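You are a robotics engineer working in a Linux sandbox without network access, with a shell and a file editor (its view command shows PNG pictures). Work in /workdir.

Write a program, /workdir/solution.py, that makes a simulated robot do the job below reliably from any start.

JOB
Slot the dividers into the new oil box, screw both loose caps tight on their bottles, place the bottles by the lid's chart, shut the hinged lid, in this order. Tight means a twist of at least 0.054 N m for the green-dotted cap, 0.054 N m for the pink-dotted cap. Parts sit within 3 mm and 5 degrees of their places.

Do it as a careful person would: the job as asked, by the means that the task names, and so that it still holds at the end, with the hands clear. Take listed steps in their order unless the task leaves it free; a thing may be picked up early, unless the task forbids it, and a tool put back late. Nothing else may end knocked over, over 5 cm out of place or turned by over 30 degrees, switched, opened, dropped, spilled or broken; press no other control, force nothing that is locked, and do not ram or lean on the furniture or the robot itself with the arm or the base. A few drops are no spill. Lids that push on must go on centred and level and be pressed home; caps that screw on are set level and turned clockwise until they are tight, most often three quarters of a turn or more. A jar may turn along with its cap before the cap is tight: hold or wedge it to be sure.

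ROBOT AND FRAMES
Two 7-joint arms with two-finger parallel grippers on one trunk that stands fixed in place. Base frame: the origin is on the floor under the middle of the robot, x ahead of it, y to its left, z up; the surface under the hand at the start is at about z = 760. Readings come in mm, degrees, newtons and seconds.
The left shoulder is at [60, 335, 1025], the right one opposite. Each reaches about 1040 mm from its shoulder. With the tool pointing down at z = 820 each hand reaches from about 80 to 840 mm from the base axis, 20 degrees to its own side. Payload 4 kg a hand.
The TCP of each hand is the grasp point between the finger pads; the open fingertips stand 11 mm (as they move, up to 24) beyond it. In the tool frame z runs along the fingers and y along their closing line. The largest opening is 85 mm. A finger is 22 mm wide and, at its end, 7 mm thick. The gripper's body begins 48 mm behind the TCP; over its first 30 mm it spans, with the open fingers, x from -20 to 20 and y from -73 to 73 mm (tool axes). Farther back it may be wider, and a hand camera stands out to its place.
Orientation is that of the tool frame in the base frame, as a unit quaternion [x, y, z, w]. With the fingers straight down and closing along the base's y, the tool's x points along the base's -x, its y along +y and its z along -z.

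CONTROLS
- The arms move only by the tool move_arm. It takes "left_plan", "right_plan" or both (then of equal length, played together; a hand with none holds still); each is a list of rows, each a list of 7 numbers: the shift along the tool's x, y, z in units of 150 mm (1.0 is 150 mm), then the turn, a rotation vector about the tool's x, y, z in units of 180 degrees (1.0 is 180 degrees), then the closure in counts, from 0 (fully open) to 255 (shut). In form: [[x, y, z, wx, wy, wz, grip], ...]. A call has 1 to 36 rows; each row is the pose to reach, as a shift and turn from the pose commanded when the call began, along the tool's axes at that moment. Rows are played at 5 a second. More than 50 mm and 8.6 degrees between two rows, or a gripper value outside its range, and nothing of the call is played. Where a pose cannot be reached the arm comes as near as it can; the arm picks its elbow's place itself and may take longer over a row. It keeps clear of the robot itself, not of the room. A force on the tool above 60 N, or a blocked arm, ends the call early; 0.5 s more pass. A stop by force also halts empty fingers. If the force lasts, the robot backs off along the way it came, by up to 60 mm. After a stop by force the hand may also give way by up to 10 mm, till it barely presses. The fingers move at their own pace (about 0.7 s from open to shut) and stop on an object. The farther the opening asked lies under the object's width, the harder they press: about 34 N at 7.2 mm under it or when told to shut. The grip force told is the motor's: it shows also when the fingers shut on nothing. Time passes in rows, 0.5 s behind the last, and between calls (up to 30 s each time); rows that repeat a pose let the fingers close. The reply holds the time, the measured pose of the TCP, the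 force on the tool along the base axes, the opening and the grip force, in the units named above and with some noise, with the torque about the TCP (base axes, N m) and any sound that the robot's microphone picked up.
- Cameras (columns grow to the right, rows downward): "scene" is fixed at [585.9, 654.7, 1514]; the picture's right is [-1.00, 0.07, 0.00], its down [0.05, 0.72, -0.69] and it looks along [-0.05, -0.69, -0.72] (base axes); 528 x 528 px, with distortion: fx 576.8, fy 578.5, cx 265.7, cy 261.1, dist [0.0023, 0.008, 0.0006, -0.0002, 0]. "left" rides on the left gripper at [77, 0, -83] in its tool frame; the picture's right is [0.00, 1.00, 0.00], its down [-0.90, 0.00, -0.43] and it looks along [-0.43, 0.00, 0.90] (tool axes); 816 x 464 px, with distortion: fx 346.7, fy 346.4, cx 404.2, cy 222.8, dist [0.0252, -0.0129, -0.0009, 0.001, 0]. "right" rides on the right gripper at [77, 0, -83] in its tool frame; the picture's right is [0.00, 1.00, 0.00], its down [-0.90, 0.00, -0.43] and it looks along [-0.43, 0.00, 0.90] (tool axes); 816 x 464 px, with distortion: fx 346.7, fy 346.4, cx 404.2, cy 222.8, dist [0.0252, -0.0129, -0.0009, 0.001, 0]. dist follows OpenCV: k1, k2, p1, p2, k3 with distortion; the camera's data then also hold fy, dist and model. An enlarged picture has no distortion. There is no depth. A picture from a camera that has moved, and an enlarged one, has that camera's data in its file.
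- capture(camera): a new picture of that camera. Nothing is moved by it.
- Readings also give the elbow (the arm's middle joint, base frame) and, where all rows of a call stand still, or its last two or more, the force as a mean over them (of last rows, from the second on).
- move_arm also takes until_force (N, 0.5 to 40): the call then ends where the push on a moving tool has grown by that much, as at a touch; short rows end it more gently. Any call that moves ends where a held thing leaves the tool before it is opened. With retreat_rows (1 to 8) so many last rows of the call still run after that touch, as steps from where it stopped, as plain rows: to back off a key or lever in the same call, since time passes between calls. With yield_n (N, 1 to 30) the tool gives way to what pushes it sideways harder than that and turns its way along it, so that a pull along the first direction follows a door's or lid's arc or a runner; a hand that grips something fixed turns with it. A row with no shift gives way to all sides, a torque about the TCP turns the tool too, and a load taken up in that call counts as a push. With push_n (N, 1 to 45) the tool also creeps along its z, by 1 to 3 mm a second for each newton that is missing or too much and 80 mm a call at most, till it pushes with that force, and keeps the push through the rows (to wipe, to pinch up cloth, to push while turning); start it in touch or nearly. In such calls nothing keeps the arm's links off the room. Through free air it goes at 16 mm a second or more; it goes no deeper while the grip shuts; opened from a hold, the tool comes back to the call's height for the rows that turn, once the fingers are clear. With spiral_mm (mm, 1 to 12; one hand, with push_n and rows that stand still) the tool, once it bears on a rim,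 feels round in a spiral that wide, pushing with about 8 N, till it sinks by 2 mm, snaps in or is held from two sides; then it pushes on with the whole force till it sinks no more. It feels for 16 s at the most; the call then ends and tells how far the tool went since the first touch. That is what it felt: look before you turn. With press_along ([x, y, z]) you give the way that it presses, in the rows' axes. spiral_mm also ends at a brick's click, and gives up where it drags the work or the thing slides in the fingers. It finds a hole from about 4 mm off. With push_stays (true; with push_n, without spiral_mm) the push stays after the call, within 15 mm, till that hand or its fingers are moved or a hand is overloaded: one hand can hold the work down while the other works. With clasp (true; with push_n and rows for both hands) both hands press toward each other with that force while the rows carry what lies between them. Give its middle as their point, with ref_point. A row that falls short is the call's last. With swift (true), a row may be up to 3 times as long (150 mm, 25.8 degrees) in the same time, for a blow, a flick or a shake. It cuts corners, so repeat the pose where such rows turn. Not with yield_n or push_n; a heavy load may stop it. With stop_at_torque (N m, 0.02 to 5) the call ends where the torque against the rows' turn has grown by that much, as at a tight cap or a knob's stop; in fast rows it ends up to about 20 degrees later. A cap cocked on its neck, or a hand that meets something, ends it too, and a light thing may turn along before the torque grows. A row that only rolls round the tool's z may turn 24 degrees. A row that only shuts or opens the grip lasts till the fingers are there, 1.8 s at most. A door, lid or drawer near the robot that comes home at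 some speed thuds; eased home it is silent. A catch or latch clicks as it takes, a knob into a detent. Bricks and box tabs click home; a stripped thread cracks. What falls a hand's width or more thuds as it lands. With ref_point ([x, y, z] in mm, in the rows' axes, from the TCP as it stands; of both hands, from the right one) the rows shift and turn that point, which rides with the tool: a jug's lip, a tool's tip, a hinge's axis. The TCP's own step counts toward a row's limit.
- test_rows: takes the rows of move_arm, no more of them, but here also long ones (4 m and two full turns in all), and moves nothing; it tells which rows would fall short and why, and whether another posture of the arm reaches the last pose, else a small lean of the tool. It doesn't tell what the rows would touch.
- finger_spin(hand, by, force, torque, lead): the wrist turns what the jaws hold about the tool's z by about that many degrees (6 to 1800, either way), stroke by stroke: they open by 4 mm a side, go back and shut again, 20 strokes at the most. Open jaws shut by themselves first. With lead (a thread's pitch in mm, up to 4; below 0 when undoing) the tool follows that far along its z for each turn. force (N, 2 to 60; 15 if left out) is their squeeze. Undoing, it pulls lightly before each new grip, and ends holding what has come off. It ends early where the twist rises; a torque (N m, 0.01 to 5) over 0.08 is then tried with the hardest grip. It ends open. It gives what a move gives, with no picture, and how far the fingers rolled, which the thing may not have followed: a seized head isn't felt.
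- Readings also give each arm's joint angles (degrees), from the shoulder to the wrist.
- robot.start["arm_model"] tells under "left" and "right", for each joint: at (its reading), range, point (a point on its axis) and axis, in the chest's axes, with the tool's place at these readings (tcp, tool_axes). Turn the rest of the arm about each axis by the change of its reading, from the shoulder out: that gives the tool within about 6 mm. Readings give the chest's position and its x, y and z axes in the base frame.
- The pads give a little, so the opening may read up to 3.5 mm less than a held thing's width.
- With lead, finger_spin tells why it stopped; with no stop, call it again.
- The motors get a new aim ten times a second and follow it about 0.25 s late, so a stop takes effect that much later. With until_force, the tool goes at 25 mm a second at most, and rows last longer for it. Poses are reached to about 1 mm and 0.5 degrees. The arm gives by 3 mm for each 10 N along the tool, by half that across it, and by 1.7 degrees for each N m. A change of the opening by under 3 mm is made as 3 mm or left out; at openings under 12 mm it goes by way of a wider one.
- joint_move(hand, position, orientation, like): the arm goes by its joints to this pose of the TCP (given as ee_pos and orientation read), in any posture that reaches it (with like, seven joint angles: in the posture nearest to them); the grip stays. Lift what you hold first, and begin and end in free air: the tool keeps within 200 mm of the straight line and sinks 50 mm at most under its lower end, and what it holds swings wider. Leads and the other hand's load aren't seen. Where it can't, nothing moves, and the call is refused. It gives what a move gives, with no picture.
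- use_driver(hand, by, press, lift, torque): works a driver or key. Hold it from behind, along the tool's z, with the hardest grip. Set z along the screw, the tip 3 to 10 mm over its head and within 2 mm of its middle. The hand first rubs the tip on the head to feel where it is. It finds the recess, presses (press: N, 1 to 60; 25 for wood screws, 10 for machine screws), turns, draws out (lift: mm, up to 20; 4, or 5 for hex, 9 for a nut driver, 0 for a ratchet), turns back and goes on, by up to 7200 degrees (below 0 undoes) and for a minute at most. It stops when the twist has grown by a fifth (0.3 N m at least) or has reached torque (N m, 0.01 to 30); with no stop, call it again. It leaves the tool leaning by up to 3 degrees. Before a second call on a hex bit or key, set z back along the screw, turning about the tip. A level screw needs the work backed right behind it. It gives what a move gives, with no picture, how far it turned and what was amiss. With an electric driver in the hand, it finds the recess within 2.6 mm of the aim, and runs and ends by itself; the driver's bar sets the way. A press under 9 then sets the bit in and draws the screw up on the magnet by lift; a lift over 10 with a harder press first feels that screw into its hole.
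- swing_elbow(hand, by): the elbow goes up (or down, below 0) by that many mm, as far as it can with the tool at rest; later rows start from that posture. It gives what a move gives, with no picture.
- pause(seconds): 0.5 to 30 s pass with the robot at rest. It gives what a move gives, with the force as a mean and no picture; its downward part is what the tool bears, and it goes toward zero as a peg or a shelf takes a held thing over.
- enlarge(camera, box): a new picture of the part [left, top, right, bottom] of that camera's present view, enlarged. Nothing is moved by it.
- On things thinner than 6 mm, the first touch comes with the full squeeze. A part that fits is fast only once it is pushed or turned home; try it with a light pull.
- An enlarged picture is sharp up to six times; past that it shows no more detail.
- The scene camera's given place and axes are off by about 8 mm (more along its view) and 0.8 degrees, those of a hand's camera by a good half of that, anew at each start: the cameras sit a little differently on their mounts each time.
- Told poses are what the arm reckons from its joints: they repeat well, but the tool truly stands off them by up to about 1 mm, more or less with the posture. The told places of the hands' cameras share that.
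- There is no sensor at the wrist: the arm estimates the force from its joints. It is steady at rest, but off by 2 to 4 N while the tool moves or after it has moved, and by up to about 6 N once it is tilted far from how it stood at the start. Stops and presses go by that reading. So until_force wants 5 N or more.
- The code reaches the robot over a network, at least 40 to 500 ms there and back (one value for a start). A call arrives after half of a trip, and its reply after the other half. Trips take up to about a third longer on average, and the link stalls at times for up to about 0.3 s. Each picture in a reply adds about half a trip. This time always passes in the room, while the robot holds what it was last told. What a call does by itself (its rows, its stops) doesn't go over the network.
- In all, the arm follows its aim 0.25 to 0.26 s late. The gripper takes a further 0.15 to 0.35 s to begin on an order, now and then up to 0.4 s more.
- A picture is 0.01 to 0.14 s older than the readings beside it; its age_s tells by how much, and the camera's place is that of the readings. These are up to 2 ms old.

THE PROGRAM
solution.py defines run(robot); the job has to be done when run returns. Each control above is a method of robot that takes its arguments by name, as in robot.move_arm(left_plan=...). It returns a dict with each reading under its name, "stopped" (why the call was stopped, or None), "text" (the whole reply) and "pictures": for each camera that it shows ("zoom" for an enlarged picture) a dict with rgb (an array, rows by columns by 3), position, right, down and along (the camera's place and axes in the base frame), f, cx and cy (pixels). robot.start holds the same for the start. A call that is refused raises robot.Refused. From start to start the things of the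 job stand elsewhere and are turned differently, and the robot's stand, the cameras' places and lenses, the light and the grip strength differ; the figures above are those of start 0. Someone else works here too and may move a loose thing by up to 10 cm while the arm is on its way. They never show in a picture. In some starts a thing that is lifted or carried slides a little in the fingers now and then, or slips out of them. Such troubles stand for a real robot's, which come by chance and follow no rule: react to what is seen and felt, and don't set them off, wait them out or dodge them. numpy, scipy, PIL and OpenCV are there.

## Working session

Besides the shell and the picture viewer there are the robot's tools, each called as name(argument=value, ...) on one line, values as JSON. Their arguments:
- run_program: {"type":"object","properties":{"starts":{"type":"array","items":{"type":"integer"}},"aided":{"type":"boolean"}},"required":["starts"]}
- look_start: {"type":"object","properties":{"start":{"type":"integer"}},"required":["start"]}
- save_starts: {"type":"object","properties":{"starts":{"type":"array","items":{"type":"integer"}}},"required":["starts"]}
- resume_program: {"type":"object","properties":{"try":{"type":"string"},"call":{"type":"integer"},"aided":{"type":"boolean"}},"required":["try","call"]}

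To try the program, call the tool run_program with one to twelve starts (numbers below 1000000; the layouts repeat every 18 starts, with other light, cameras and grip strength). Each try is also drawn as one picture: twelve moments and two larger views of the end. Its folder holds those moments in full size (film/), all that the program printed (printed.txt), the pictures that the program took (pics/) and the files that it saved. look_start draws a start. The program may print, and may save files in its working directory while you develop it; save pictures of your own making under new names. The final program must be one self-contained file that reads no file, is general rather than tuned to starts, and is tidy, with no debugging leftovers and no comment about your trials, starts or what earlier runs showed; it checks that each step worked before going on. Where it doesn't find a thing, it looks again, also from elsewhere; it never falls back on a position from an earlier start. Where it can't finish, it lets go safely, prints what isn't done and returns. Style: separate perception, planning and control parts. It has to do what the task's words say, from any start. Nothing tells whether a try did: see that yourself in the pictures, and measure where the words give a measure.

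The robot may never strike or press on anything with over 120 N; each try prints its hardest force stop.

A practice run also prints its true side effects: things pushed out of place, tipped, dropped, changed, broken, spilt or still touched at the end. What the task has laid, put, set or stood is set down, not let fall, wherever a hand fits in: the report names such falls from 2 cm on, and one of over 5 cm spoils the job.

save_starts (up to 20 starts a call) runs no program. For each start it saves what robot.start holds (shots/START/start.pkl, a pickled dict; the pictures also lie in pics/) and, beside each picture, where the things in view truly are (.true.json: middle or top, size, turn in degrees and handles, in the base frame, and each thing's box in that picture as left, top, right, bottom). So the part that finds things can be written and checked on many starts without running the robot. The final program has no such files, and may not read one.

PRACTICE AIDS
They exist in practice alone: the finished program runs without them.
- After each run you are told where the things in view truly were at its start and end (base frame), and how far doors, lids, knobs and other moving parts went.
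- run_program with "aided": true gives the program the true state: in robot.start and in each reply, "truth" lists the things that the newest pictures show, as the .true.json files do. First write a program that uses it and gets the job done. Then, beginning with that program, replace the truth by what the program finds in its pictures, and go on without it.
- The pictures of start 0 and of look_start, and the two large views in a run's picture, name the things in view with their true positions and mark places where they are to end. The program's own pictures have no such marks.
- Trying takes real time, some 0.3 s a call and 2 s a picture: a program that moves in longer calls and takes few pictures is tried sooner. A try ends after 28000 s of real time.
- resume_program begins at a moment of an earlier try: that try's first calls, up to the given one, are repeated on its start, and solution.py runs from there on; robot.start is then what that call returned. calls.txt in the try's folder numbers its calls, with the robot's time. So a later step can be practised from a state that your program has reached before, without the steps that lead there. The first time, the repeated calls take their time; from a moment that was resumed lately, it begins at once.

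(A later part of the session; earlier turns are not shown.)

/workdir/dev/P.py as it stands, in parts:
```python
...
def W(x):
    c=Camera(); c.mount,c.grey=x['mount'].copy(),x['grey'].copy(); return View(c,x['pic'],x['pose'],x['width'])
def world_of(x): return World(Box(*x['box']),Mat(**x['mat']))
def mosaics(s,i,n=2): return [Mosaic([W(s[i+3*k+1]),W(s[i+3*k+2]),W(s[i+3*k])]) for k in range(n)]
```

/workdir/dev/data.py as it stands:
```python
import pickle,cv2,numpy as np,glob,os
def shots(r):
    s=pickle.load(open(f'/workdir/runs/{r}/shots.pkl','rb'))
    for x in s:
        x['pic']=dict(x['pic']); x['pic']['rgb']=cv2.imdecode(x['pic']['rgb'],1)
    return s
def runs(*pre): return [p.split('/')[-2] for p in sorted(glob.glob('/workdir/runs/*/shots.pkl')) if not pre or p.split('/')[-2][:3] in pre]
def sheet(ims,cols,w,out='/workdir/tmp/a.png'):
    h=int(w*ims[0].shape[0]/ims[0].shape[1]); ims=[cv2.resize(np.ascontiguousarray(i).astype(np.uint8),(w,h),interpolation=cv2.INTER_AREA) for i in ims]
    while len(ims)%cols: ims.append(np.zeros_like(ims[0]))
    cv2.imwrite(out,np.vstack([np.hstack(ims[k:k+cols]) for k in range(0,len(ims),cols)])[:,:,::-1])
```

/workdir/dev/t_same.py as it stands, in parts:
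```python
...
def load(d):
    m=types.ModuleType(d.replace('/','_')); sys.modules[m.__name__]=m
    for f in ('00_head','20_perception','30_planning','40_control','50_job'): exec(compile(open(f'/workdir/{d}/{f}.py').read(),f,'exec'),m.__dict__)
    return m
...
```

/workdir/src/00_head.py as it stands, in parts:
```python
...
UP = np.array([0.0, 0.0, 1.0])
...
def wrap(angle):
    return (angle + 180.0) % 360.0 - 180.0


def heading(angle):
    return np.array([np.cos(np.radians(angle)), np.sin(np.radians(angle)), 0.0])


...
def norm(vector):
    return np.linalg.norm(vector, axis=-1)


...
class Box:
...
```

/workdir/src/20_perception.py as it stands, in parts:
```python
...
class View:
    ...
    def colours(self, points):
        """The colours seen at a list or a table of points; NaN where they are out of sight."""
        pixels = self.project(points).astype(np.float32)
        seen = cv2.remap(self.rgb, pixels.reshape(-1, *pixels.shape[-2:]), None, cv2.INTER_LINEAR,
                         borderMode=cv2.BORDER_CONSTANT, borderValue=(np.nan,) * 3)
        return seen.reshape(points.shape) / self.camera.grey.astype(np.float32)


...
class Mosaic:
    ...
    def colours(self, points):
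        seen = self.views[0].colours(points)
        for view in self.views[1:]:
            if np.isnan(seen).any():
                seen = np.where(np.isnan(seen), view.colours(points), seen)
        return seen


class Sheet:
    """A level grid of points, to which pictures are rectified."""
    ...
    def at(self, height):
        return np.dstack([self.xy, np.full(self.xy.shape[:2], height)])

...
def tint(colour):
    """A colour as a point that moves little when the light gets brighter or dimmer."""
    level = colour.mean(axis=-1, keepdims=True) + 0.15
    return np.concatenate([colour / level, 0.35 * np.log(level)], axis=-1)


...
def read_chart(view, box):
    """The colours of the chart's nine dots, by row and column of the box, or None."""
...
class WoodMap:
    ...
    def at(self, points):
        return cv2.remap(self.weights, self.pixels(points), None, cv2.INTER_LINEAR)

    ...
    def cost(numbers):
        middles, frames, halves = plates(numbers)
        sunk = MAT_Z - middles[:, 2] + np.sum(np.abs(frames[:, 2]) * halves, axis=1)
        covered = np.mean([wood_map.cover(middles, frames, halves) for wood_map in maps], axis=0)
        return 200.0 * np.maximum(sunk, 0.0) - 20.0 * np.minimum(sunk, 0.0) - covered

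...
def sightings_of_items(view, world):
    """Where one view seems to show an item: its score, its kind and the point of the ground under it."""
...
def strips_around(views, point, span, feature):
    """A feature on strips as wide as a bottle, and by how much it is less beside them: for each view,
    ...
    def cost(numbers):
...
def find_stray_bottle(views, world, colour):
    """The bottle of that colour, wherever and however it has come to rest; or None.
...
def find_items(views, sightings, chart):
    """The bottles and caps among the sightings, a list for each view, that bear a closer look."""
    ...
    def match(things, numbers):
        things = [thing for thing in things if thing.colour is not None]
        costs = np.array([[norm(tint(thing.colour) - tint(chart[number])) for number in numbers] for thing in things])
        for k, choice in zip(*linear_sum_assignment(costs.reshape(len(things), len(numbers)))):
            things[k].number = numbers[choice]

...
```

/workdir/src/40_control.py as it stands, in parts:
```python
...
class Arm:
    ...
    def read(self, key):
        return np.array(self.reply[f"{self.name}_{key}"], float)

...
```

View /workdir/tmp/a.png

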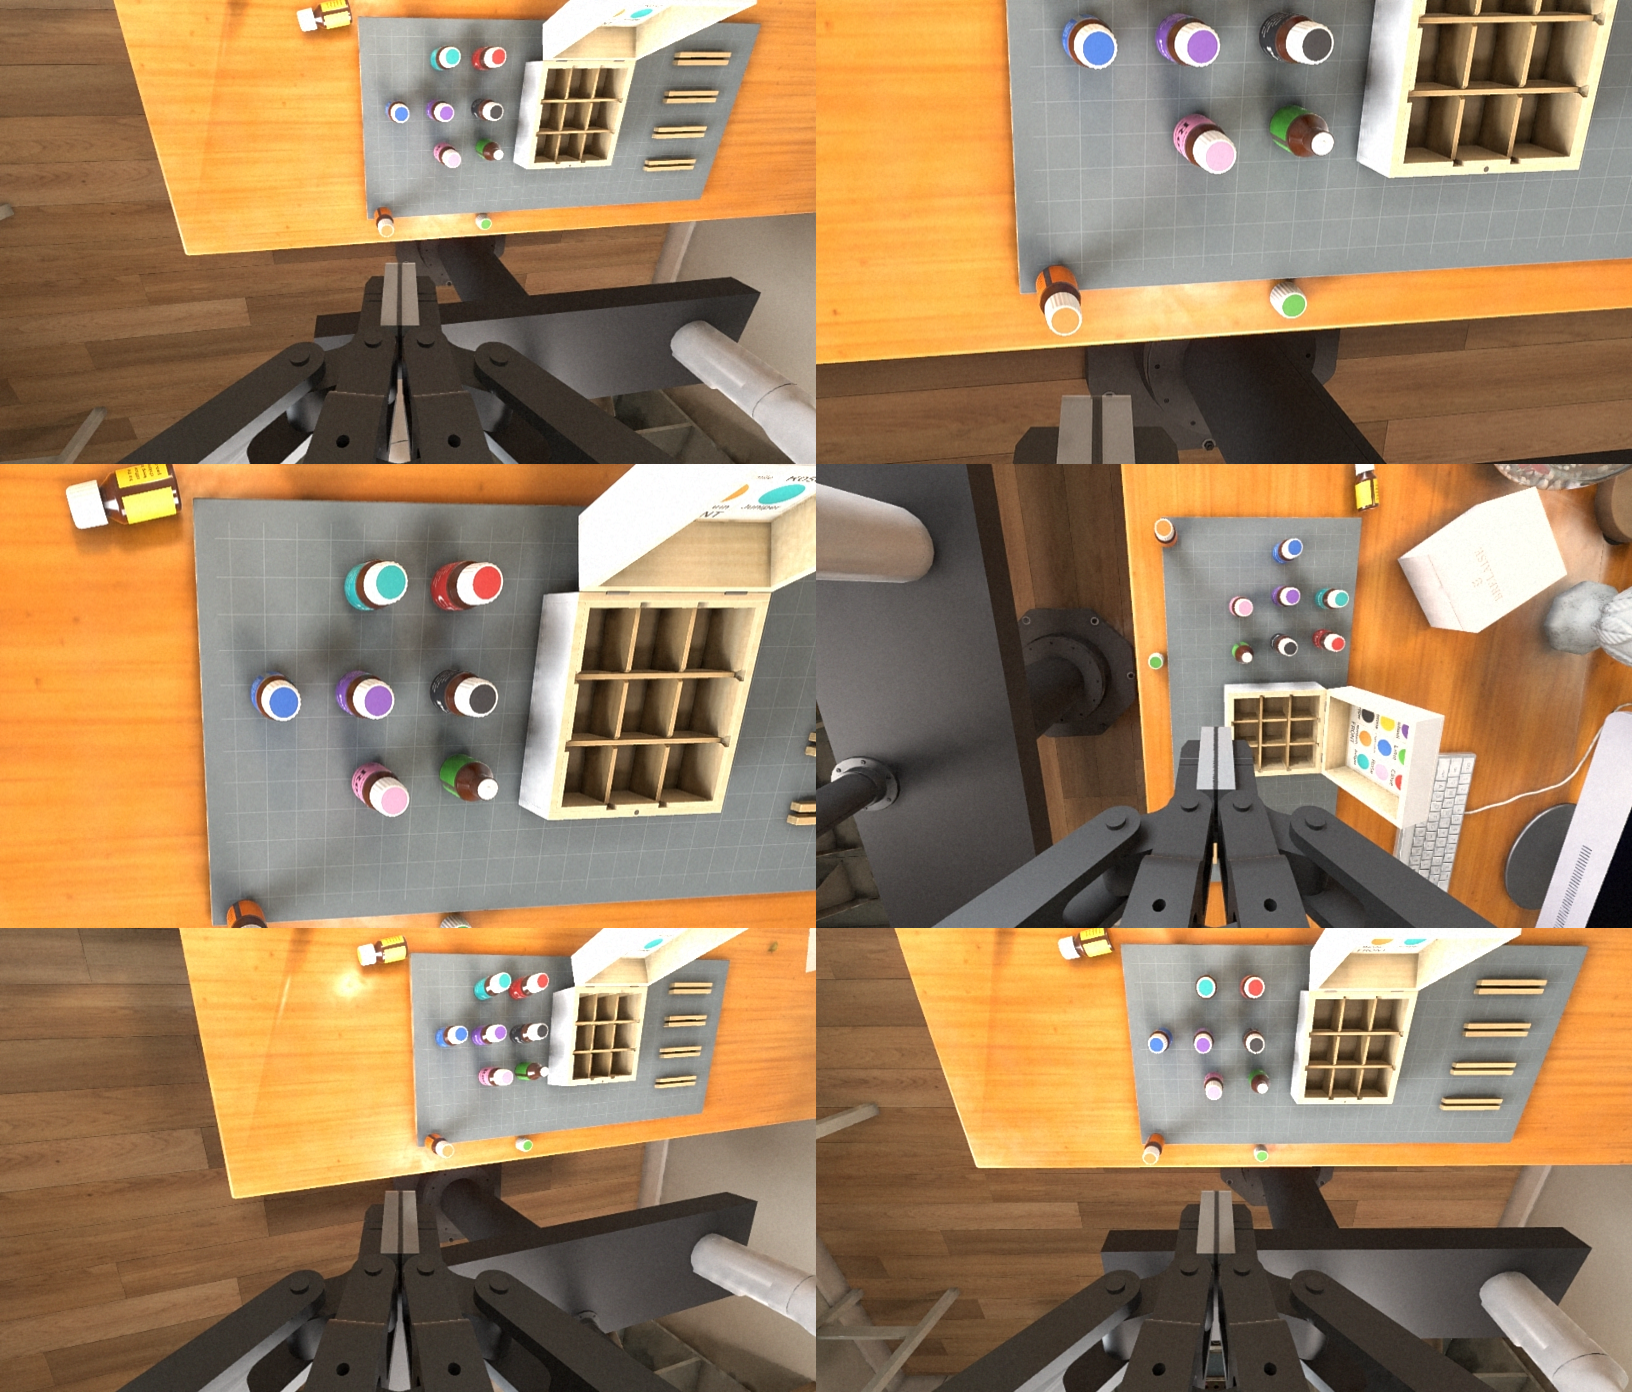

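```bash
cd /workdir/dev; cat mk_lying.py; cat P.py; sed -n 1,140p ../src/20_perception.py
```

```text
from P import *
import P
class Patch:
    def __init__(s,m,p):
        s.position=m.position.copy(); s.low=p[:2]-95; sh=Sheet(s.low,s.low+190,0.6); s.im=m.colours(sh.at(788.)).astype(np.float16)
    def colours(s,pts):
        r=pts-s.position; q=((s.position[:2]+r[...,:2]*(788-s.position[2])/r[...,2:]-s.low)/0.6)[...,::-1].astype(np.float32)
        return cv2.remap(s.im.astype(np.float32),q.reshape(-1,*q.shape[-2:]),None,cv2.INTER_LINEAR,borderMode=cv2.BORDER_CONSTANT,borderValue=(np.nan,)*3).reshape(pts.shape)
if __name__=='__main__':
  out=[]; part=int(sys.argv[1])
  for r in [r for r in runs() if r[:3]>='021'][part::2]:
    s=shots(r); idx=[k for k,x in enumerate(s) if x['tag']=='survey_items' and x['target'] is None]
    if not idx or not s[idx[0]]['truth']: continue
    x=[x for x in s if x['tag']=='look_at_chart'][-1]; chart=read_chart(W(x),Box(*x['box']))
    groups=[]
    for k in idx:
        if groups and groups[-1][-1]==k-3 and norm(s[k]['pose'][:3]-s[groups[-1][0]]['pose'][:3])>25: groups[-1].append(k)
        else: groups.append([k])
    seen={}
    for gi,g in enumerate(groups):
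        if len(g)<2 or g[-1]+2>=len(s): continue
        T={t['name']:t for k in range(g[0],g[-1]+3) for t in s[k]['truth'] if 'oil' in t['name'] or 'cap' in t['name']}
        key=tuple(sorted((n,*np.round(np.array(t['centre'])/8)) for n,t in T.items() if t['tilt']>20))
        seen[key]=seen.get(key,0)+1
        if seen[key]>(2 if key else 1) and not (r=='033_start600' and gi<16): continue
        w=world_of(s[g[1]+1]); ms=[mosaics(s,k,1)[0] for k in g]; sg=[sightings_of_items(m,w) for m in ms]
        calls=[]; orig=P.read_lying
        def rec(views,point,*a): calls.append((views,point)); return orig(views,point,*a)
        P.read_lying=rec
        for n in sorted({2,len(g)}): find_items(ms[:n],sg[:n])
        P.read_lying=orig
        for views,point in calls: out.append(dict(run=r,k=g[0],point=point,views=[vars(Patch(m,point)) for m in views],chart=chart,truth=[t for t in T.values() if norm((np.array(t['centre'])-point)[:2])<60]))
    print(r,len(out),flush=True)
  pickle.dump(out,open(f'/workdir/tmp/lying{part}.pkl','wb'))
import sys; sys.path.insert(0,'/workdir/dev')
from data import *
import time,warnings
for f in ('00_head','20_perception','30_planning'): exec(compile(open(f'/workdir/src/{f}.py').read(),f,'exec'))
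np.set_printoptions(precision=2,suppress=True,linewidth=200)
def V(cam,x): return View(cam[x['hand']],x['pic'],x['pose'],x['width'])
def tbox(x):
    t=[t for t in x['truth'] if t['name']=='hinged lid']
    return Box(np.array(t[0]['pivot'][:2])-[66.5,0],0.) if t else None
def W(x):
    c=Camera(); c.mount,c.grey=x['mount'].copy(),x['grey'].copy(); return View(c,x['pic'],x['pose'],x['width'])
def world_of(x): return World(Box(*x['box']),Mat(**x['mat']))
def mosaics(s,i,n=2): return [Mosaic([W(s[i+3*k+1]),W(s[i+3*k+2]),W(s[i+3*k])]) for k in range(n)]

# ======================================================================================
# Perception
# ======================================================================================

class Camera:
    """A hand's camera: how it really sits on its mount, and how the grey mat looks to it."""

    def __init__(self):
        self.mount = np.zeros(6)        # shift and turn off its told pose, in the tool's axes
        self.grey = np.full(3, 110.0)

    def wood(self, colours):
        """Like woodiness, but also near 1 where glare has bleached the picture."""
        return np.maximum(woodiness(colours), ramp((colours * self.grey)[..., :2].min(axis=-1), 225.0, 245.0))


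class View:
    """One picture. Its colours count in units of the mat's; where the fingers show it has none."""

    def __init__(self, camera, picture, hand_pose, opening):
        self.camera, self.picture, self.tcp, self.tool = camera, picture, hand_pose[:3], axes(hand_pose)
        self.rgb = picture["rgb"].astype(np.float32)
        finger = finger_shape(opening)
        for part, mirror in product((finger[:70], finger[70:105], finger[105:]), (1.0, -1.0)):
            pixels = self.project(self.tcp + part * [1.0, mirror, 1.0] @ self.tool.T)
            cv2.fillConvexPoly(self.rgb, cv2.convexHull(np.clip(pixels, -3e3, 3e3).astype(np.int32)), (np.nan,) * 3)

    @property
    def position(self):
        return self.tcp + self.tool @ (CAMERA_AT + self.camera.mount[:3])

    @property
    def turn(self):
        return rotation(self.tool @ self.camera.mount[3:])

    def project(self, points):
        picture = self.picture
        local = (points - self.position) @ (self.turn @ np.c_[picture["right"], picture["down"], picture["along"]])
        x, y = np.clip(np.moveaxis(local[..., :2] / np.maximum(local[..., 2:], 1.0), -1, 0), -1.6, 1.6)
        if "dist" in picture:
            k1, k2, p1, p2, k3 = picture["dist"]
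            r2 = np.minimum(x * x + y * y, 2.5)
            swell = 1.0 + r2 * (k1 + r2 * (k2 + r2 * k3)) + 2 * (p1 * y + p2 * x)
            x, y = x * swell + p2 * r2, y * swell + p1 * r2
        return np.stack([picture["cx"] + picture["f"] * x, picture["cy"] + picture.get("fy", picture["f"]) * y], -1)

    def colours(self, points):
        """The colours seen at a list or a table of points; NaN where they are out of sight."""
        pixels = self.project(points).astype(np.float32)
        seen = cv2.remap(self.rgb, pixels.reshape(-1, *pixels.shape[-2:]), None, cv2.INTER_LINEAR,
                         borderMode=cv2.BORDER_CONSTANT, borderValue=(np.nan,) * 3)
        return seen.reshape(points.shape) / self.camera.grey.astype(np.float32)


def zoom_box(sample, hand_pose, target, half):
    """The part of a hand camera's picture, like the sample, that shows the target."""
    size, ray = np.array(sample["rgb"].shape[1::-1]), in_tool(hand_pose, target) - CAMERA_AT
    right, down = np.array([0.0, 1.0, 0.0]), np.cross(CAMERA_ALONG, [0.0, 1.0, 0.0])
    scale = sample["f"] / (ray @ CAMERA_ALONG)
    reach = size * np.clip(scale * half / size[0], 1.0 / 12.0, 0.5)
    middle = np.clip([sample["cx"] + scale * ray @ right, sample["cy"] + scale * ray @ down], reach, size - reach)
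    return [int(edge) for edge in np.r_[middle - reach, middle + reach]]


class Mosaic:
    """Several pictures from one place, the sharpest first."""

    def __init__(self, views):
        self.views, self.camera, self.position = views, views[0].camera, views[0].position

    def colours(self, points):
        seen = self.views[0].colours(points)
        for view in self.views[1:]:
            if np.isnan(seen).any():
                seen = np.where(np.isnan(seen), view.colours(points), seen)
        return seen


class Sheet:
    """A level grid of points, to which pictures are rectified."""

    def __init__(self, low, high, step):
        self.step = step
        self.xy = np.stack(np.meshgrid(*(np.arange(a, b, step) for a, b in zip(low, high)), indexing="ij"), -1)

    def at(self, height):
        return np.dstack([self.xy, np.full(self.xy.shape[:2], height)])

    def offsets(self, reach):
        """The points of a filter's window, from its middle."""
        ticks = self.step * np.arange(-(reach // self.step), reach // self.step + 1)
        return np.stack(np.meshgrid(ticks, ticks, indexing="ij"), -1)

    def ring(self, inner, outer):
        radius = norm(self.offsets(outer))
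        return ((inner <= radius) & (radius <= outer)).astype(np.uint8)

    def least(self, image, inner, outer):
        """The least value on a ring round each point, thin gaps aside."""
        return cv2.erode(cv2.dilate(np.nan_to_num(image, nan=-9.0), np.ones((3, 3), np.uint8)), self.ring(inner, outer))

    def patches(self, mask):
        """The rectangle round each patch of the mask: middle, length, width and direction."""
        for outline in cv2.findContours(mask.astype(np.uint8), cv2.RETR_EXTERNAL, cv2.CHAIN_APPROX_SIMPLE)[0]:
            middle, sides, angle = cv2.minAreaRect(self.xy[outline[:, 0, 1], outline[:, 0, 0]].astype(np.float32))
            yield np.array(middle), max(sides), min(sides), angle + 90.0 * (sides[1] > sides[0])


def mean_over(image, window):
    """The mean in a window round each point, of the part that is in sight."""
    seen = np.isfinite(image)
    total, share = (cv2.filter2D(layer.astype(np.float32), -1, (window / window.sum()).astype(np.float32),
                                 borderType=cv2.BORDER_CONSTANT) for layer in (np.where(seen, image, 0.0), seen))
    return np.where(share > 0.6, total / np.maximum(share, 0.6), np.nan)


def ramp(value, low, high):
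    return np.clip((value - low) / (high - low), 0.0, 1.0)


def warmth(colours):
    return colours[..., 0] - colours[..., 2]


def whiteness(colours):
    return np.minimum(np.minimum(colours[..., 0], colours[..., 1]), colours[..., 2])


def greyness(colours):
    """Zero on white, grey and black, and the lower the stronger a colour is."""
    return whiteness(colours) + whiteness(-colours)


def saturation(colours):
    return greyness(colours) / (whiteness(-colours) - 0.05)


def paleness(colours):
    """Like whiteness, but lower on light colours."""
```

```bash
cd /workdir/dev; sed -n 140,200p ../src/20_perception.py; cat > /tmp/v.py <<'E'
from P import *
s=shots('035_start706')
x=[x for x in s if x['tag']=='look_at_chart'][-1]; chart=read_chart(W(x),Box(*x['box']))
print(chart, s[51]['grey'])
w=world_of(s[55]); ms=mosaics(s,51,6); sg=[sightings_of_items(m,w) for m in ms]
pt=np.array([648.3,419,760.])
for k,(m,seen) in enumerate(zip(ms,sg)):
    ps=[(round(float(sc),2),kk,p.round()) for sc,kk,p in seen if norm((p-pt)[:2])<20]; print(k,ps)
ims=[]
for m in ms:
    sh=Sheet(pt[:2]-70,pt[:2]+70,0.4); ims.append(np.clip(np.nan_to_num(m.colours(sh.at(782.)))*s[51]['grey'],0,255))
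sheet(ims,3,350)
show={m:p for m,seen in zip(ms,sg) for _,k,p in seen if k=='lying' and norm(p-pt)<12}
point=np.mean(list(show.values()),axis=0); over=point+22*UP; print(point)
for v in show:
    views=[v]
    shoulder, foot = (strips_around(views, over, span, amber)[1].max(axis=2).mean(axis=0) for span in ((12.0, 19.0), (45.0, 56.0)))
    label, sides = np.max([strips_around(views, over, (27.0, 40.0), partial(likeness, colour=colour)).mean(axis=(1, 3)) for colour in chart], axis=0)
    a=slice(54,60); print('sh',shoulder[a],'ft',foot[a],'lb',label[a],'sd',sides[a])
    print('   label', v.colours((over+33*heading(-78))[None]), 'table', v.colours((over+33*heading(-78)+20*heading(12))[None]), 'glass', v.colours((over+15*heading(-78))[None]))
E
PYTHONPATH=.:$PYTHONPATH python /tmp/v.py
```

```text
    """Like whiteness, but lower on light colours."""
    return np.maximum(whiteness(colours) + 0.5 * greyness(colours), 0.0)


def amber(colours):
    """Near 1 on the dark brown glass of the bottles."""
    red, green, _ = np.moveaxis(colours + 0.03, -1, 0)
    return ramp(red / green, 1.15, 1.4) * ramp(-red, -1.2, -0.85)


def tint(colour):
    """A colour as a point that moves little when the light gets brighter or dimmer."""
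    level = colour.mean(axis=-1, keepdims=True) + 0.15
    return np.concatenate([colour / level, 0.35 * np.log(level)], axis=-1)


def likeness(colours, colour):
    return np.nan_to_num(np.exp(-(norm(tint(colours) - tint(colour)) / 0.35) ** 2))


def is_dot(colour):
    """Whether the colour is a loose cap's green or pink; its inside is neither, in warm light or cold."""
    return bool(abs(colour[1] - (colour[0] + colour[2]) / 2) > 0.13 * (colour.mean() + 0.05))


def woodiness(colours):
    """Near 1 on pale wood; near 0 on the mat, on white things and on strong colours."""
    red, green, blue = np.moveaxis(colours + 0.03, -1, 0)
    return ramp(red / (blue + 0.08), 1.12, 1.3) * ramp(blue / red, 0.25, 0.33) * ramp(green / red, 0.61, 0.68)


DOT_FEATURES = (lambda colours: -whiteness(colours), lambda colours: -greyness(colours))


# ---- fitting shapes to edges -----------------------------------------------------------

GLOBAL_SEARCH = {"polish": False, "updating": "deferred", "vectorized": True, "seed": 0}


@dataclass
class Edges:
    """Points on the edges of a shape, with the edges' directions and the way out of the shape."""
    points: np.ndarray
    along: np.ndarray
    outward: np.ndarray

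    def __add__(self, other):
        return Edges(*(np.vstack(pair) for pair in zip(vars(self).values(), vars(other).values())))

    def only(self, chosen):
        return Edges(*(part[chosen] for part in vars(self).values()))


def straight_edge(start, end, outward, step):
    points = np.linspace(start, end, max(2, int(norm(end - start) / step)))
    return Edges(points, np.tile(unit(end - start), (len(points), 1)), np.tile(outward, (len(points), 1)))


def round_edge(middle, first, second, radius, angles):
    outward = np.cos(angles)[:, None] * first + np.sin(angles)[:, None] * second
    return Edges(middle + radius * outward, np.cross(np.cross(first, second), outward), outward)
[[0.55 1.37 1.35]
 [1.96 1.05 0.41]
 [0.43 0.4  0.4 ]
 [1.97 1.38 1.64]
 [0.6  0.92 1.63]
 [1.59 1.3  0.37]
 [1.64 0.61 0.59]
 [0.78 1.34 0.6 ]
 [0.81 0.57 1.01]] [129.36 132.66 130.44]
0 [(1.09, 'lying', array([646., 418., 760.]))]
1 [(0.21, 'open', array([643., 414., 760.])), (1.09, 'lying', array([647., 418., 760.]))]
2 []
3 [(1.06, 'lying', array([647., 419., 760.]))]
4 [(1.09, 'lying', array([647., 417., 760.]))]
5 [(0.15, 'open', array([644., 404., 760.])), (1.09, 'lying', array([647., 418., 760.]))]
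[647.06 418.03 760.  ]
sh [0.58 0.55 0.64 0.89 0.61 0.44] ft [0.68 0.9  0.84 0.87 0.37 0.19] lb [0.48 0.43 0.33 0.44 0.61 0.6 ] sd [0.14 0.16 0.15 0.11 0.06 0.02]
   label [[1.97 1.92 1.  ]] table [[1.97 1.23 0.5 ]] glass [[1.   0.67 0.56]]
sh [0.66 0.67 0.6  0.71 0.7  0.58] ft [0.17 0.4  0.47 0.56 0.47 0.22] lb [0.42 0.45 0.33 0.44 0.6  0.62] sd [0.12 0.13 0.17 0.23 0.4  0.27]
   label [[1.96 1.91 0.98]] table [[nan nan nan]] glass [[1.97 1.92 1.95]]
sh [0.5  0.66 0.53 0.44 0.42 0.6 ] ft [0.3  1.   0.88 0.98 0.62 0.19] lb [0.4  0.34 0.29 0.43 0.59 0.59] sd [0.16 0.19 0.18 0.12 0.06 0.05]
   label [[1.96 1.91 0.99]] table [[1.97 1.2  0.51]] glass [[1.06 0.74 0.62]]
sh [0.48 0.59 0.63 0.68 0.68 0.53] ft [0.4  0.57 0.71 0.56 0.44 0.19] lb [0.49 0.51 0.37 0.47 0.63 0.64] sd [0.12 0.14 0.14 0.11 0.19 0.15]
   label [[1.96 1.91 0.86]] table [[1.95 1.14 0.53]] glass [[1.95 1.82 1.84]]
sh [0.62 0.83 1.   0.85 0.81 0.83] ft [0.52 0.55 0.71 0.74 0.4  0.27] lb [0.43 0.42 0.34 0.43 0.58 0.64] sd [0.13 0.13 0.16 0.22 0.39 0.32]
   label [[1.97 1.92 1.03]] table [[nan nan nan]] glass [[1.37 1.11 1.03]]
```

View /workdir/tmp/a.png

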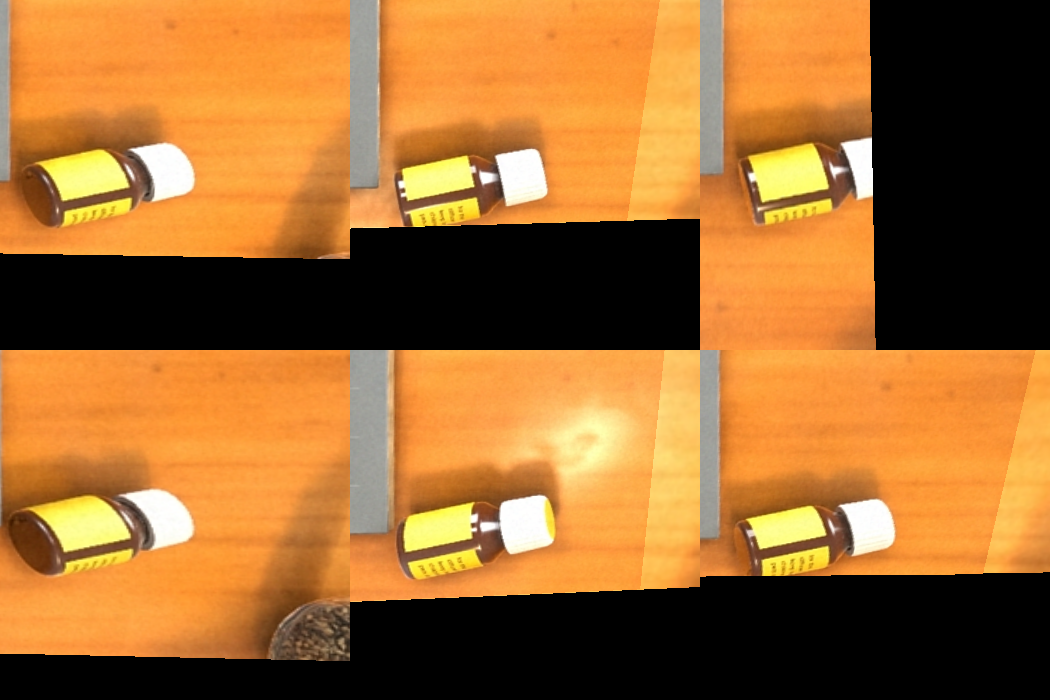

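```bash
cd /workdir/dev; cat > mk_col.py <<'E'
from P import *
NAMES='juniper mandarin pepper rose chamomile jasmine clove lime patchouli'.split()
out=[]; part=int(sys.argv[1])
for r in [r for r in runs() if r[:3]>='024'][part::2]:
    s=shots(r); idx=[k for k,x in enumerate(s) if x['tag']=='survey_items' and x['target'] is None]
    if not idx or not s[idx[0]]['truth']: continue
    x=[x for x in s if x['tag']=='look_at_chart'][-1]; chart=read_chart(W(x),Box(*x['box']))
    groups=[]
    for k in idx:
        if groups and groups[-1][-1]==k-3 and norm(s[k]['pose'][:3]-s[groups[-1][0]]['pose'][:3])>25: groups[-1].append(k)
        else: groups.append([k])
    groups=[g for g in groups if len(g)>1 and g[-1]+2<len(s)]
    for g in [groups[i] for i in sorted({0,len(groups)//2,len(groups)-1})] if groups else []:
        T={t['name']:t for k in range(g[0],g[-1]+3) for t in s[k]['truth'] if 'oil bottle' in t['name']}
        w=world_of(s[g[1]+1]); ms=[mosaics(s,k,1)[0] for k in g]; sg=[sightings_of_items(m,w) for m in ms]
        its=[]
        for it in find_items(ms,sg,chart):
            if it.kind=='cap' or it.colour is None: continue
            n=min(T,key=lambda n:norm((np.array(T[n]['centre'])-it.middle)[:2]))
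            if norm((np.array(T[n]['centre'])-it.middle)[:2])<12:
                its.append((it.kind,it.lying,it.colour,[i for i,m in enumerate(NAMES) if m in n][0]))
        out.append(dict(run=r,k=g[0],chart=chart,grey=s[g[0]]['grey'],items=its))
pickle.dump(out,open(f'/workdir/tmp/col{part}.pkl','wb')); print(len(out))
E
(timeout 570 python mk_col.py 0 & timeout 570 python mk_col.py 1; wait) 2>&1 | tail -5
```

```text
108
108
```

```bash
cd /workdir/dev; cat > t_col.py <<'E'
from P import *
D=sum((pickle.load(open(f'/workdir/tmp/col{k}.pkl','rb')) for k in (0,1)),[])
def ev(cost,name):
    bad=Counter(); margins=[]; own=[]; wrong=0; wrong1=0; n=0; amarg=[]
    for d in D:
        C=np.array([[cost(c,d['chart'][j],d) for j in range(9)] for _,_,c,_ in d['items']]); T=np.array([t for *_,t in d['items']])
        if len(set(T))<len(T): continue
        for (kind,ly,c,t),row in zip(d['items'],C):
            n+=1; m=np.delete(row,t).min()-row[t]; margins.append(m); own.append(row[t])
            if m<0: bad[(t,int(row.argmin()),'L' if ly else kind[0])]+=1
        a,b=linear_sum_assignment(C); wrong+=np.any(b!=T)
        # least margin of any other assignment
        best=9
        for i in range(len(T)):
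            C2=C.copy(); C2[i,T[i]]=99; a,b=linear_sum_assignment(C2); best=min(best,C2[a,b].sum()-C[np.arange(len(T)),T].sum())
        amarg.append(best)
        for k in range(len(T)):
            a,b=linear_sum_assignment(np.delete(C,k,0)); wrong1+=np.any(b!=np.delete(T,k))
    print(name,'n',n,'nearest wrong',sum(bad.values()),dict(bad),'assign wrong',wrong,'one missing wrong',wrong1,'own',np.percentile(own,[50,90,99,100]),'amarg',np.sort(amarg)[:6])
ev(lambda c,k,d: norm(tint(c)-tint(k)),'plain')
for gains,adds in (((1,1.4),(0,)),((1,1.3,1.7),(0,)),((0.7,1,1.4),(0,)),((1,1.4),(0,0.3)),((0.7,1,1.4),(0,0.25)),((0.7,1,1.4,2),(0,0.25))):
    ev(lambda c,k,d: min(norm(tint(c)-tint(np.minimum(g*k+a,255/d['grey']))) for g in gains for a in adds),f'{gains}{adds}')
E
python t_col.py
```

```text
plain n 1936 nearest wrong 18 {(6, 1, 'b'): 8, (3, 2, 'o'): 3, (2, 3, 'b'): 3, (3, 6, 'o'): 2, (1, 5, 'b'): 2} assign wrong 0 one missing wrong 18 own [0.11 0.24 0.33 0.38] amarg [0.16 0.17 0.21 0.24 0.27 0.28]
(1, 1.4)(0,) n 1936 nearest wrong 17 {(3, 2, 'o'): 15, (3, 6, 'o'): 2} assign wrong 0 one missing wrong 17 own [0.09 0.21 0.31 0.36] amarg [0.13 0.14 0.22 0.28 0.29 0.29]
(1, 1.3, 1.7)(0,) n 1936 nearest wrong 22 {(3, 2, 'o'): 14, (3, 6, 'o'): 4, (5, 1, 'L'): 4} assign wrong 0 one missing wrong 22 own [0.09 0.21 0.31 0.36] amarg [0.04 0.07 0.13 0.18 0.25 0.25]
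(0.7, 1, 1.4)(0,) n 1936 nearest wrong 1 {(3, 6, 'o'): 1} assign wrong 0 one missing wrong 1 own [0.08 0.19 0.26 0.35] amarg [0.13 0.14 0.22 0.26 0.28 0.29]
(1, 1.4)(0, 0.3) n 1936 nearest wrong 64 {(3, 6, 'o'): 48, (3, 2, 'o'): 12, (5, 1, 'L'): 4} assign wrong 0 one missing wrong 77 own [0.08 0.21 0.31 0.36] amarg [0.1  0.15 0.15 0.22 0.23 0.23]
(0.7, 1, 1.4)(0, 0.25) n 1936 nearest wrong 21 {(3, 6, 'o'): 17, (5, 1, 'L'): 4} assign wrong 0 one missing wrong 22 own [0.07 0.18 0.26 0.35] amarg [0.06 0.13 0.17 0.2  0.21 0.25]
(0.7, 1, 1.4, 2)(0, 0.25) n 1936 nearest wrong 26 {(3, 6, 'o'): 17, (3, 6, 'b'): 2, (5, 1, 'L'): 7} assign wrong 0 one missing wrong 27 own [0.07 0.18 0.26 0.35] amarg [0.07 0.08 0.17 0.19 0.2  0.2 ]
```

```bash
cd /workdir/dev; sed -i "s/find_items(ms\[:n\],sg\[:n\])/find_items(ms[:n],sg[:n],chart)/; s/if r\[:3\]>='021'/if r[:3]>='034'/; s#/workdir/tmp/lying{part}.pkl#/workdir/tmp/lying{part+2}.pkl#" mk_lying.py; (timeout 570 python mk_lying.py 0 & timeout 570 python mk_lying.py 1; wait) 2>&1 | tail -3; cat > /tmp/g.py <<'E'
from data import *
G={}
for r in runs():
    if r[:3]>='021':
        s=pickle.load(open(f'/workdir/runs/{r}/shots.pkl','rb')); x=[x for x in s if x['tag']=='look_at_chart']
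        if x: G[r]=x[-1]['grey']
pickle.dump(G,open('/workdir/tmp/greys.pkl','wb'))
E
PYTHONPATH=.:$PYTHONPATH python /tmp/g.py; sed -i 's/for k in (0,1)),\[\])/for k in (0,1,2,3)),[])/' t_lying.py; time python t_lying.py | tail -22
```

```text
035_start709 103
035_start711 118
035_start710 141
Counter({'none': 870, 'bottle': 364, 'cap': 148})
Counter({'mandarin oil bottle': 125, 'jasmine oil bottle': 122, 'chamomile oil bottle': 42, 'rose oil bottle': 28, 'clove oil bottle': 16, 'juniper oil bottle': 14, 'pepper oil bottle': 10, 'lime oil bottle': 5, 'patchouli oil bottle': 2})
[5.07 6.05]
035_start706 31 2 [647. 418. 760.] jasmine oil bottle ('bottle', 'cap')
Counter({('none', None): 867, ('bottle', 'bottle'): 363, ('cap', 'cap'): 148, ('none', 'cap'): 3, ('bottle', 'cap'): 1})
real	2m9.858s
user	2m0.892s
sys	0m8.363s
```

```bash
cd /workdir/dev; cat > t_ly2.py <<'E'
from t_lying import *
G=pickle.load(open('/workdir/tmp/greys.pkl','rb'))
def lk(colours,shades): return np.nan_to_num(np.exp(-(norm(tint(colours)[...,None,:]-tint(shades)).min(axis=-1)/0.35)**2))
res={}
for d in D:
    if d['cls']=='lean': continue
    over=d['point']+22*UP; views=d['views']
    shoulder, foot = (strips_around(views, over, span, amber)[1].max(axis=2).mean(axis=0) for span in ((12.0, 19.0), (45.0, 56.0)))
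    if shoulder.max()<0.25 and d['cls']!='bottle': continue
    for gains in ((1,),(1,1.4),(0.7,1,1.4)):
        ch=np.minimum(d['chart'][:,None]*np.array(gains)[:,None],255/G[d['run']])
        label, sides = np.max([strips_around(views, over, (27.0, 40.0), partial(lk, shades=c)).mean(axis=(1, 3)) for c in ch], axis=0)
        body = gaussian_filter1d(np.min([shoulder, label, np.maximum(sides, foot)], axis=0), 1.0, mode="wrap")
        err=abs(wrap(5.0*body.argmax()+180-d['yaw'])) if d['cls']=='bottle' else 0
        res.setdefault((gains,d['cls']),[]).append((body.max(),err,d['run']))
for k,v in sorted(res.items()):
    v=sorted(v,reverse=k[1]!='bottle'); print(k,len(v),[f'{a:.2f}' for a,_,_ in v[:8]],'yaw',np.sort([e for _,e,_ in v])[-3:],v[0][2])
E
time python t_ly2.py
```

```text
((0.7, 1, 1.4), 'bottle') 364 ['0.43', '0.43', '0.43', '0.44', '0.44', '0.44', '0.44', '0.44'] yaw [15. 15. 17.] 033_start600
((0.7, 1, 1.4), 'cap') 86 ['0.48', '0.38', '0.34', '0.30', '0.29', '0.29', '0.28', '0.28'] yaw [0 0 0] 029_start381
((0.7, 1, 1.4), 'none') 18 ['0.31', '0.31', '0.28', '0.25', '0.25', '0.24', '0.24', '0.24'] yaw [0 0 0] 027_start380
((1,), 'bottle') 364 ['0.41', '0.44', '0.45', '0.45', '0.46', '0.47', '0.47', '0.47'] yaw [15. 15. 15.] 035_start706
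((1,), 'cap') 86 ['0.38', '0.38', '0.34', '0.27', '0.26', '0.26', '0.26', '0.26'] yaw [0 0 0] 029_start381
((1,), 'none') 18 ['0.31', '0.31', '0.25', '0.25', '0.23', '0.23', '0.23', '0.23'] yaw [0 0 0] 027_start380
((1, 1.4), 'bottle') 364 ['0.45', '0.46', '0.47', '0.47', '0.48', '0.48', '0.48', '0.48'] yaw [15. 15. 15.] 029_start383
((1, 1.4), 'cap') 86 ['0.46', '0.38', '0.34', '0.29', '0.29', '0.28', '0.28', '0.28'] yaw [0 0 0] 029_start381
((1, 1.4), 'none') 18 ['0.33', '0.31', '0.31', '0.25', '0.25', '0.24', '0.24', '0.23'] yaw [0 0 0] 030_start411
real	0m25.548s
user	0m22.934s
sys	0m2.545s
```

```bash
cd /workdir/dev; ls -t | head -30; ls ../tmp | head -40; cat t_stray*.py 2>/dev/null | head -60
```

```text
t_ly2.py
t_lying.py
mk_lying.py
t_col.py
mk_col.py
lint.py
t_same.py
t_fb3.py
t_mat.py
t_end.py
t_items2.py
t_ly.py
mk_ly.py
t_plan.py
exp.py
exp_drop.py
spy.py
wl.py
exp_collect.py
e1.py
t_lean2.py
t_lean.py
v1.py
slips.py
t_w.py
t_fd.py
t_sup.py
t_fb2.py
t_fb.py
t_d.py
a.png
b.png
cal.pkl
col0.pkl
col1.pkl
f_120.png
f_160.png
f_190.png
f_255.png
g_120.png
g_160.png
g_190.png
g_255.png
g_open.png
g_side.png
greys.pkl
ly.pkl
lying0.pkl
lying1.pkl
lying2.pkl
lying3.pkl
m1
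m1.txt
m2
m2.txt
mock0.txt
mock1.txt
mock10.txt
mock11.txt
mock12.txt
mock13.txt
mock14.txt
mock15.txt
mock16.txt
mock17.txt
mock2.txt
mock3.txt
mock4.txt
mock5.txt
mock6.txt
```

```bash
cd /workdir/dev; grep -c "find_stray_bottle" ../runs/0{27,28,29,3}*/printed.txt | grep -v ":0"; cat > t_stray.py <<'E'
from P import *
import P,re
NAMES='juniper mandarin pepper rose chamomile jasmine clove lime patchouli'.split()
cases=[]
for r in runs():
    if r[:3]<'027': continue
    txt=open(f'/workdir/runs/{r}/printed.txt').read().split('\n'); last=None; ends=[]
    for l in txt:
        m=re.match(r'\s+shot (\d+) survey_items',l)
        if m: last=int(m.group(1))
        if l.startswith('=> find_stray_bottle') and last not in ends: ends.append(last)
    if not ends: continue
    s=shots(r); x=[x for x in s if x['tag']=='look_at_chart'][-1]; chart=read_chart(W(x),Box(*x['box']))
    idx=[k for k,x in enumerate(s) if x['tag']=='survey_items' and x['target'] is None]
    groups=[]
    for k in idx:
        if groups and groups[-1][-1]==k-3 and norm(s[k]['pose'][:3]-s[groups[-1][0]]['pose'][:3])>25 and len(groups[-1])<6: groups[-1].append(k)
        else: groups.append([k])
    gs=[g[:4] for g in groups if len(g)>=4 and g[3]+2 in ends][:3]
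    if int(sys.argv[1])!=len(cases)%2: cases.append(0); continue
    cases.append(0)
    for g in gs:
        T={t['name']:t for k in range(g[0],g[-1]+3) for t in s[k]['truth'] if 'oil bottle' in t['name']}
        w=world_of(s[g[-1]+1]); ms=[mosaics(s,k,1)[0] for k in g]; sg=[sightings_of_items(m,w) for m in ms]
        w.items=[i for i in find_items(ms,sg,chart)]
        for i in w.items:
            if i.kind!='cap':
                n=min(T,key=lambda n:norm((np.array(T[n]['centre'])-i.middle)[:2])); i.number=[k for k,m in enumerate(NAMES) if m in n][0]
        for number in set(range(9))-{b.number for b in w.bottles}:
            t=T.get(NAMES[number]+' oil bottle'); line=f"{r} {g[0]} {NAMES[number]} {t and (np.round(t['centre']),t['tilt'])}"
            for gains in ((1,),(1,1.4),(0.7,1,1.4)):
                P.likeness=lambda colours,shades: np.nan_to_num(np.exp(-(norm(tint(colours)[...,None,:]-tint(shades)).min(axis=-1)/0.35)**2))
                sh=np.minimum(chart[number]*np.array(gains)[:,None],255/s[g[0]]['grey']); got=[]; orig=P.fit_leaning
                def rec(*a): got.append(orig(*a)); return got[-1]
                P.fit_leaning=rec; find_stray_bottle(ms,w,sh); P.fit_leaning=orig
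                ok=[sc for sc,b in got if t and norm(b.middle-t['centre'])<10]; no=[sc for sc,b in got if not(t and norm(b.middle-t['centre'])<10)]
                line+=f" | {max(ok,default=0):.2f} ({max(no,default=0):.2f})"
            P.likeness=lambda colours,colour: np.nan_to_num(np.exp(-(norm(tint(colours) - tint(colour)) / 0.35) ** 2))
            print(line,flush=True)
E
(timeout 570 python t_stray.py 0 & timeout 570 python t_stray.py 1; wait) 2>&1 | cut -c1-200
```

```text
../runs/029_start383/printed.txt:12
../runs/029_start413/printed.txt:33
../runs/030_start383/printed.txt:1
../runs/031_start207/printed.txt:6
../runs/031_start421/printed.txt:1
../runs/033_start600/printed.txt:43
../runs/033_start601/printed.txt:1
../runs/035_start706/printed.txt:9
../runs/035_start710/printed.txt:2
029_start383 203 patchouli (array([650.,  70., 814.]), 75) | 1.73 (0.83) | 1.81 (0.94) | 1.82 (0.94)
029_start413 234 clove (array([1147.,  -49.,  773.]), 90) | 0.00 (0.64) | 0.00 (0.61) | 0.00 (0.57)
029_start383 227 patchouli (array([650.,  70., 814.]), 75) | 1.75 (0.85) | 1.83 (0.95) | 1.84 (0.94)
029_start413 252 clove (array([1147.,  -49.,  773.]), 90) | 0.00 (0.59) | 0.00 (0.59) | 0.00 (0.61)
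029_start383 240 patchouli (array([650.,  70., 814.]), 75) | 1.75 (0.91) | 1.83 (0.95) | 1.82 (0.96)
029_start413 270 clove (array([1147.,  -49.,  773.]), 90) | 0.00 (0.63) | 0.00 (0.58) | 0.00 (0.60)
030_start383 93 lime (array([628.,  46., 818.]), 90) | 1.81 (0.64) | 1.82 (0.67) | 1.82 (0.66)
031_start207 47 rose (array([444., 124., 819.]), 62) | 1.34 (1.14) | 1.36 (1.30) | 1.33 (1.29)
031_start421 105 mandarin (array([572., 341., 799.]), 0) | 1.33 (0.84) | 1.33 (0.89) | 1.40 (0.89)
031_start207 61 rose (array([444., 124., 819.]), 62) | 1.35 (0.88) | 1.35 (0.98) | 1.33 (0.98)
033_start601 31 jasmine (array([705., 404., 790.]), 0) | 1.23 (0.67) | 1.24 (0.67) | 1.21 (0.67)
031_start207 75 rose (array([444., 124., 819.]), 62) | 1.34 (0.74) | 1.35 (0.84) | 1.33 (0.79)
035_start710 177 juniper (array([571.,  42., 818.]), 89) | 1.79 (0.74) | 1.79 (0.74) | 1.87 (0.79)
033_start600 53 rose (array([456.,  16., 817.]), 115) | 1.66 (0.87) | 1.75 (0.87) | 1.70 (0.93)
035_start710 190 juniper (array([571.,  42., 818.]), 89) | 1.80 (0.73) | 1.81 (0.74) | 1.86 (0.76)
033_start600 68 mandarin (array([399., 246., 799.]), 0) | 1.31 (0.75) | 1.33 (0.77) | 1.41 (0.67)
033_start600 68 rose (array([455.,  17., 817.]), 114) | 1.68 (0.86) | 1.75 (0.93) | 1.70 (0.93)
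033_start600 81 rose (array([455.,  17., 817.]), 114) | 1.62 (0.74) | 1.69 (0.88) | 1.65 (0.86)
035_start706 51 jasmine (array([654., 397., 773.]), 90) | 1.22 (0.94) | 1.31 (0.69) | 1.25 (0.69)
035_start706 97 jasmine (array([654., 397., 773.]), 90) | 1.21 (0.71) | 1.31 (0.72) | 1.26 (0.71)
```

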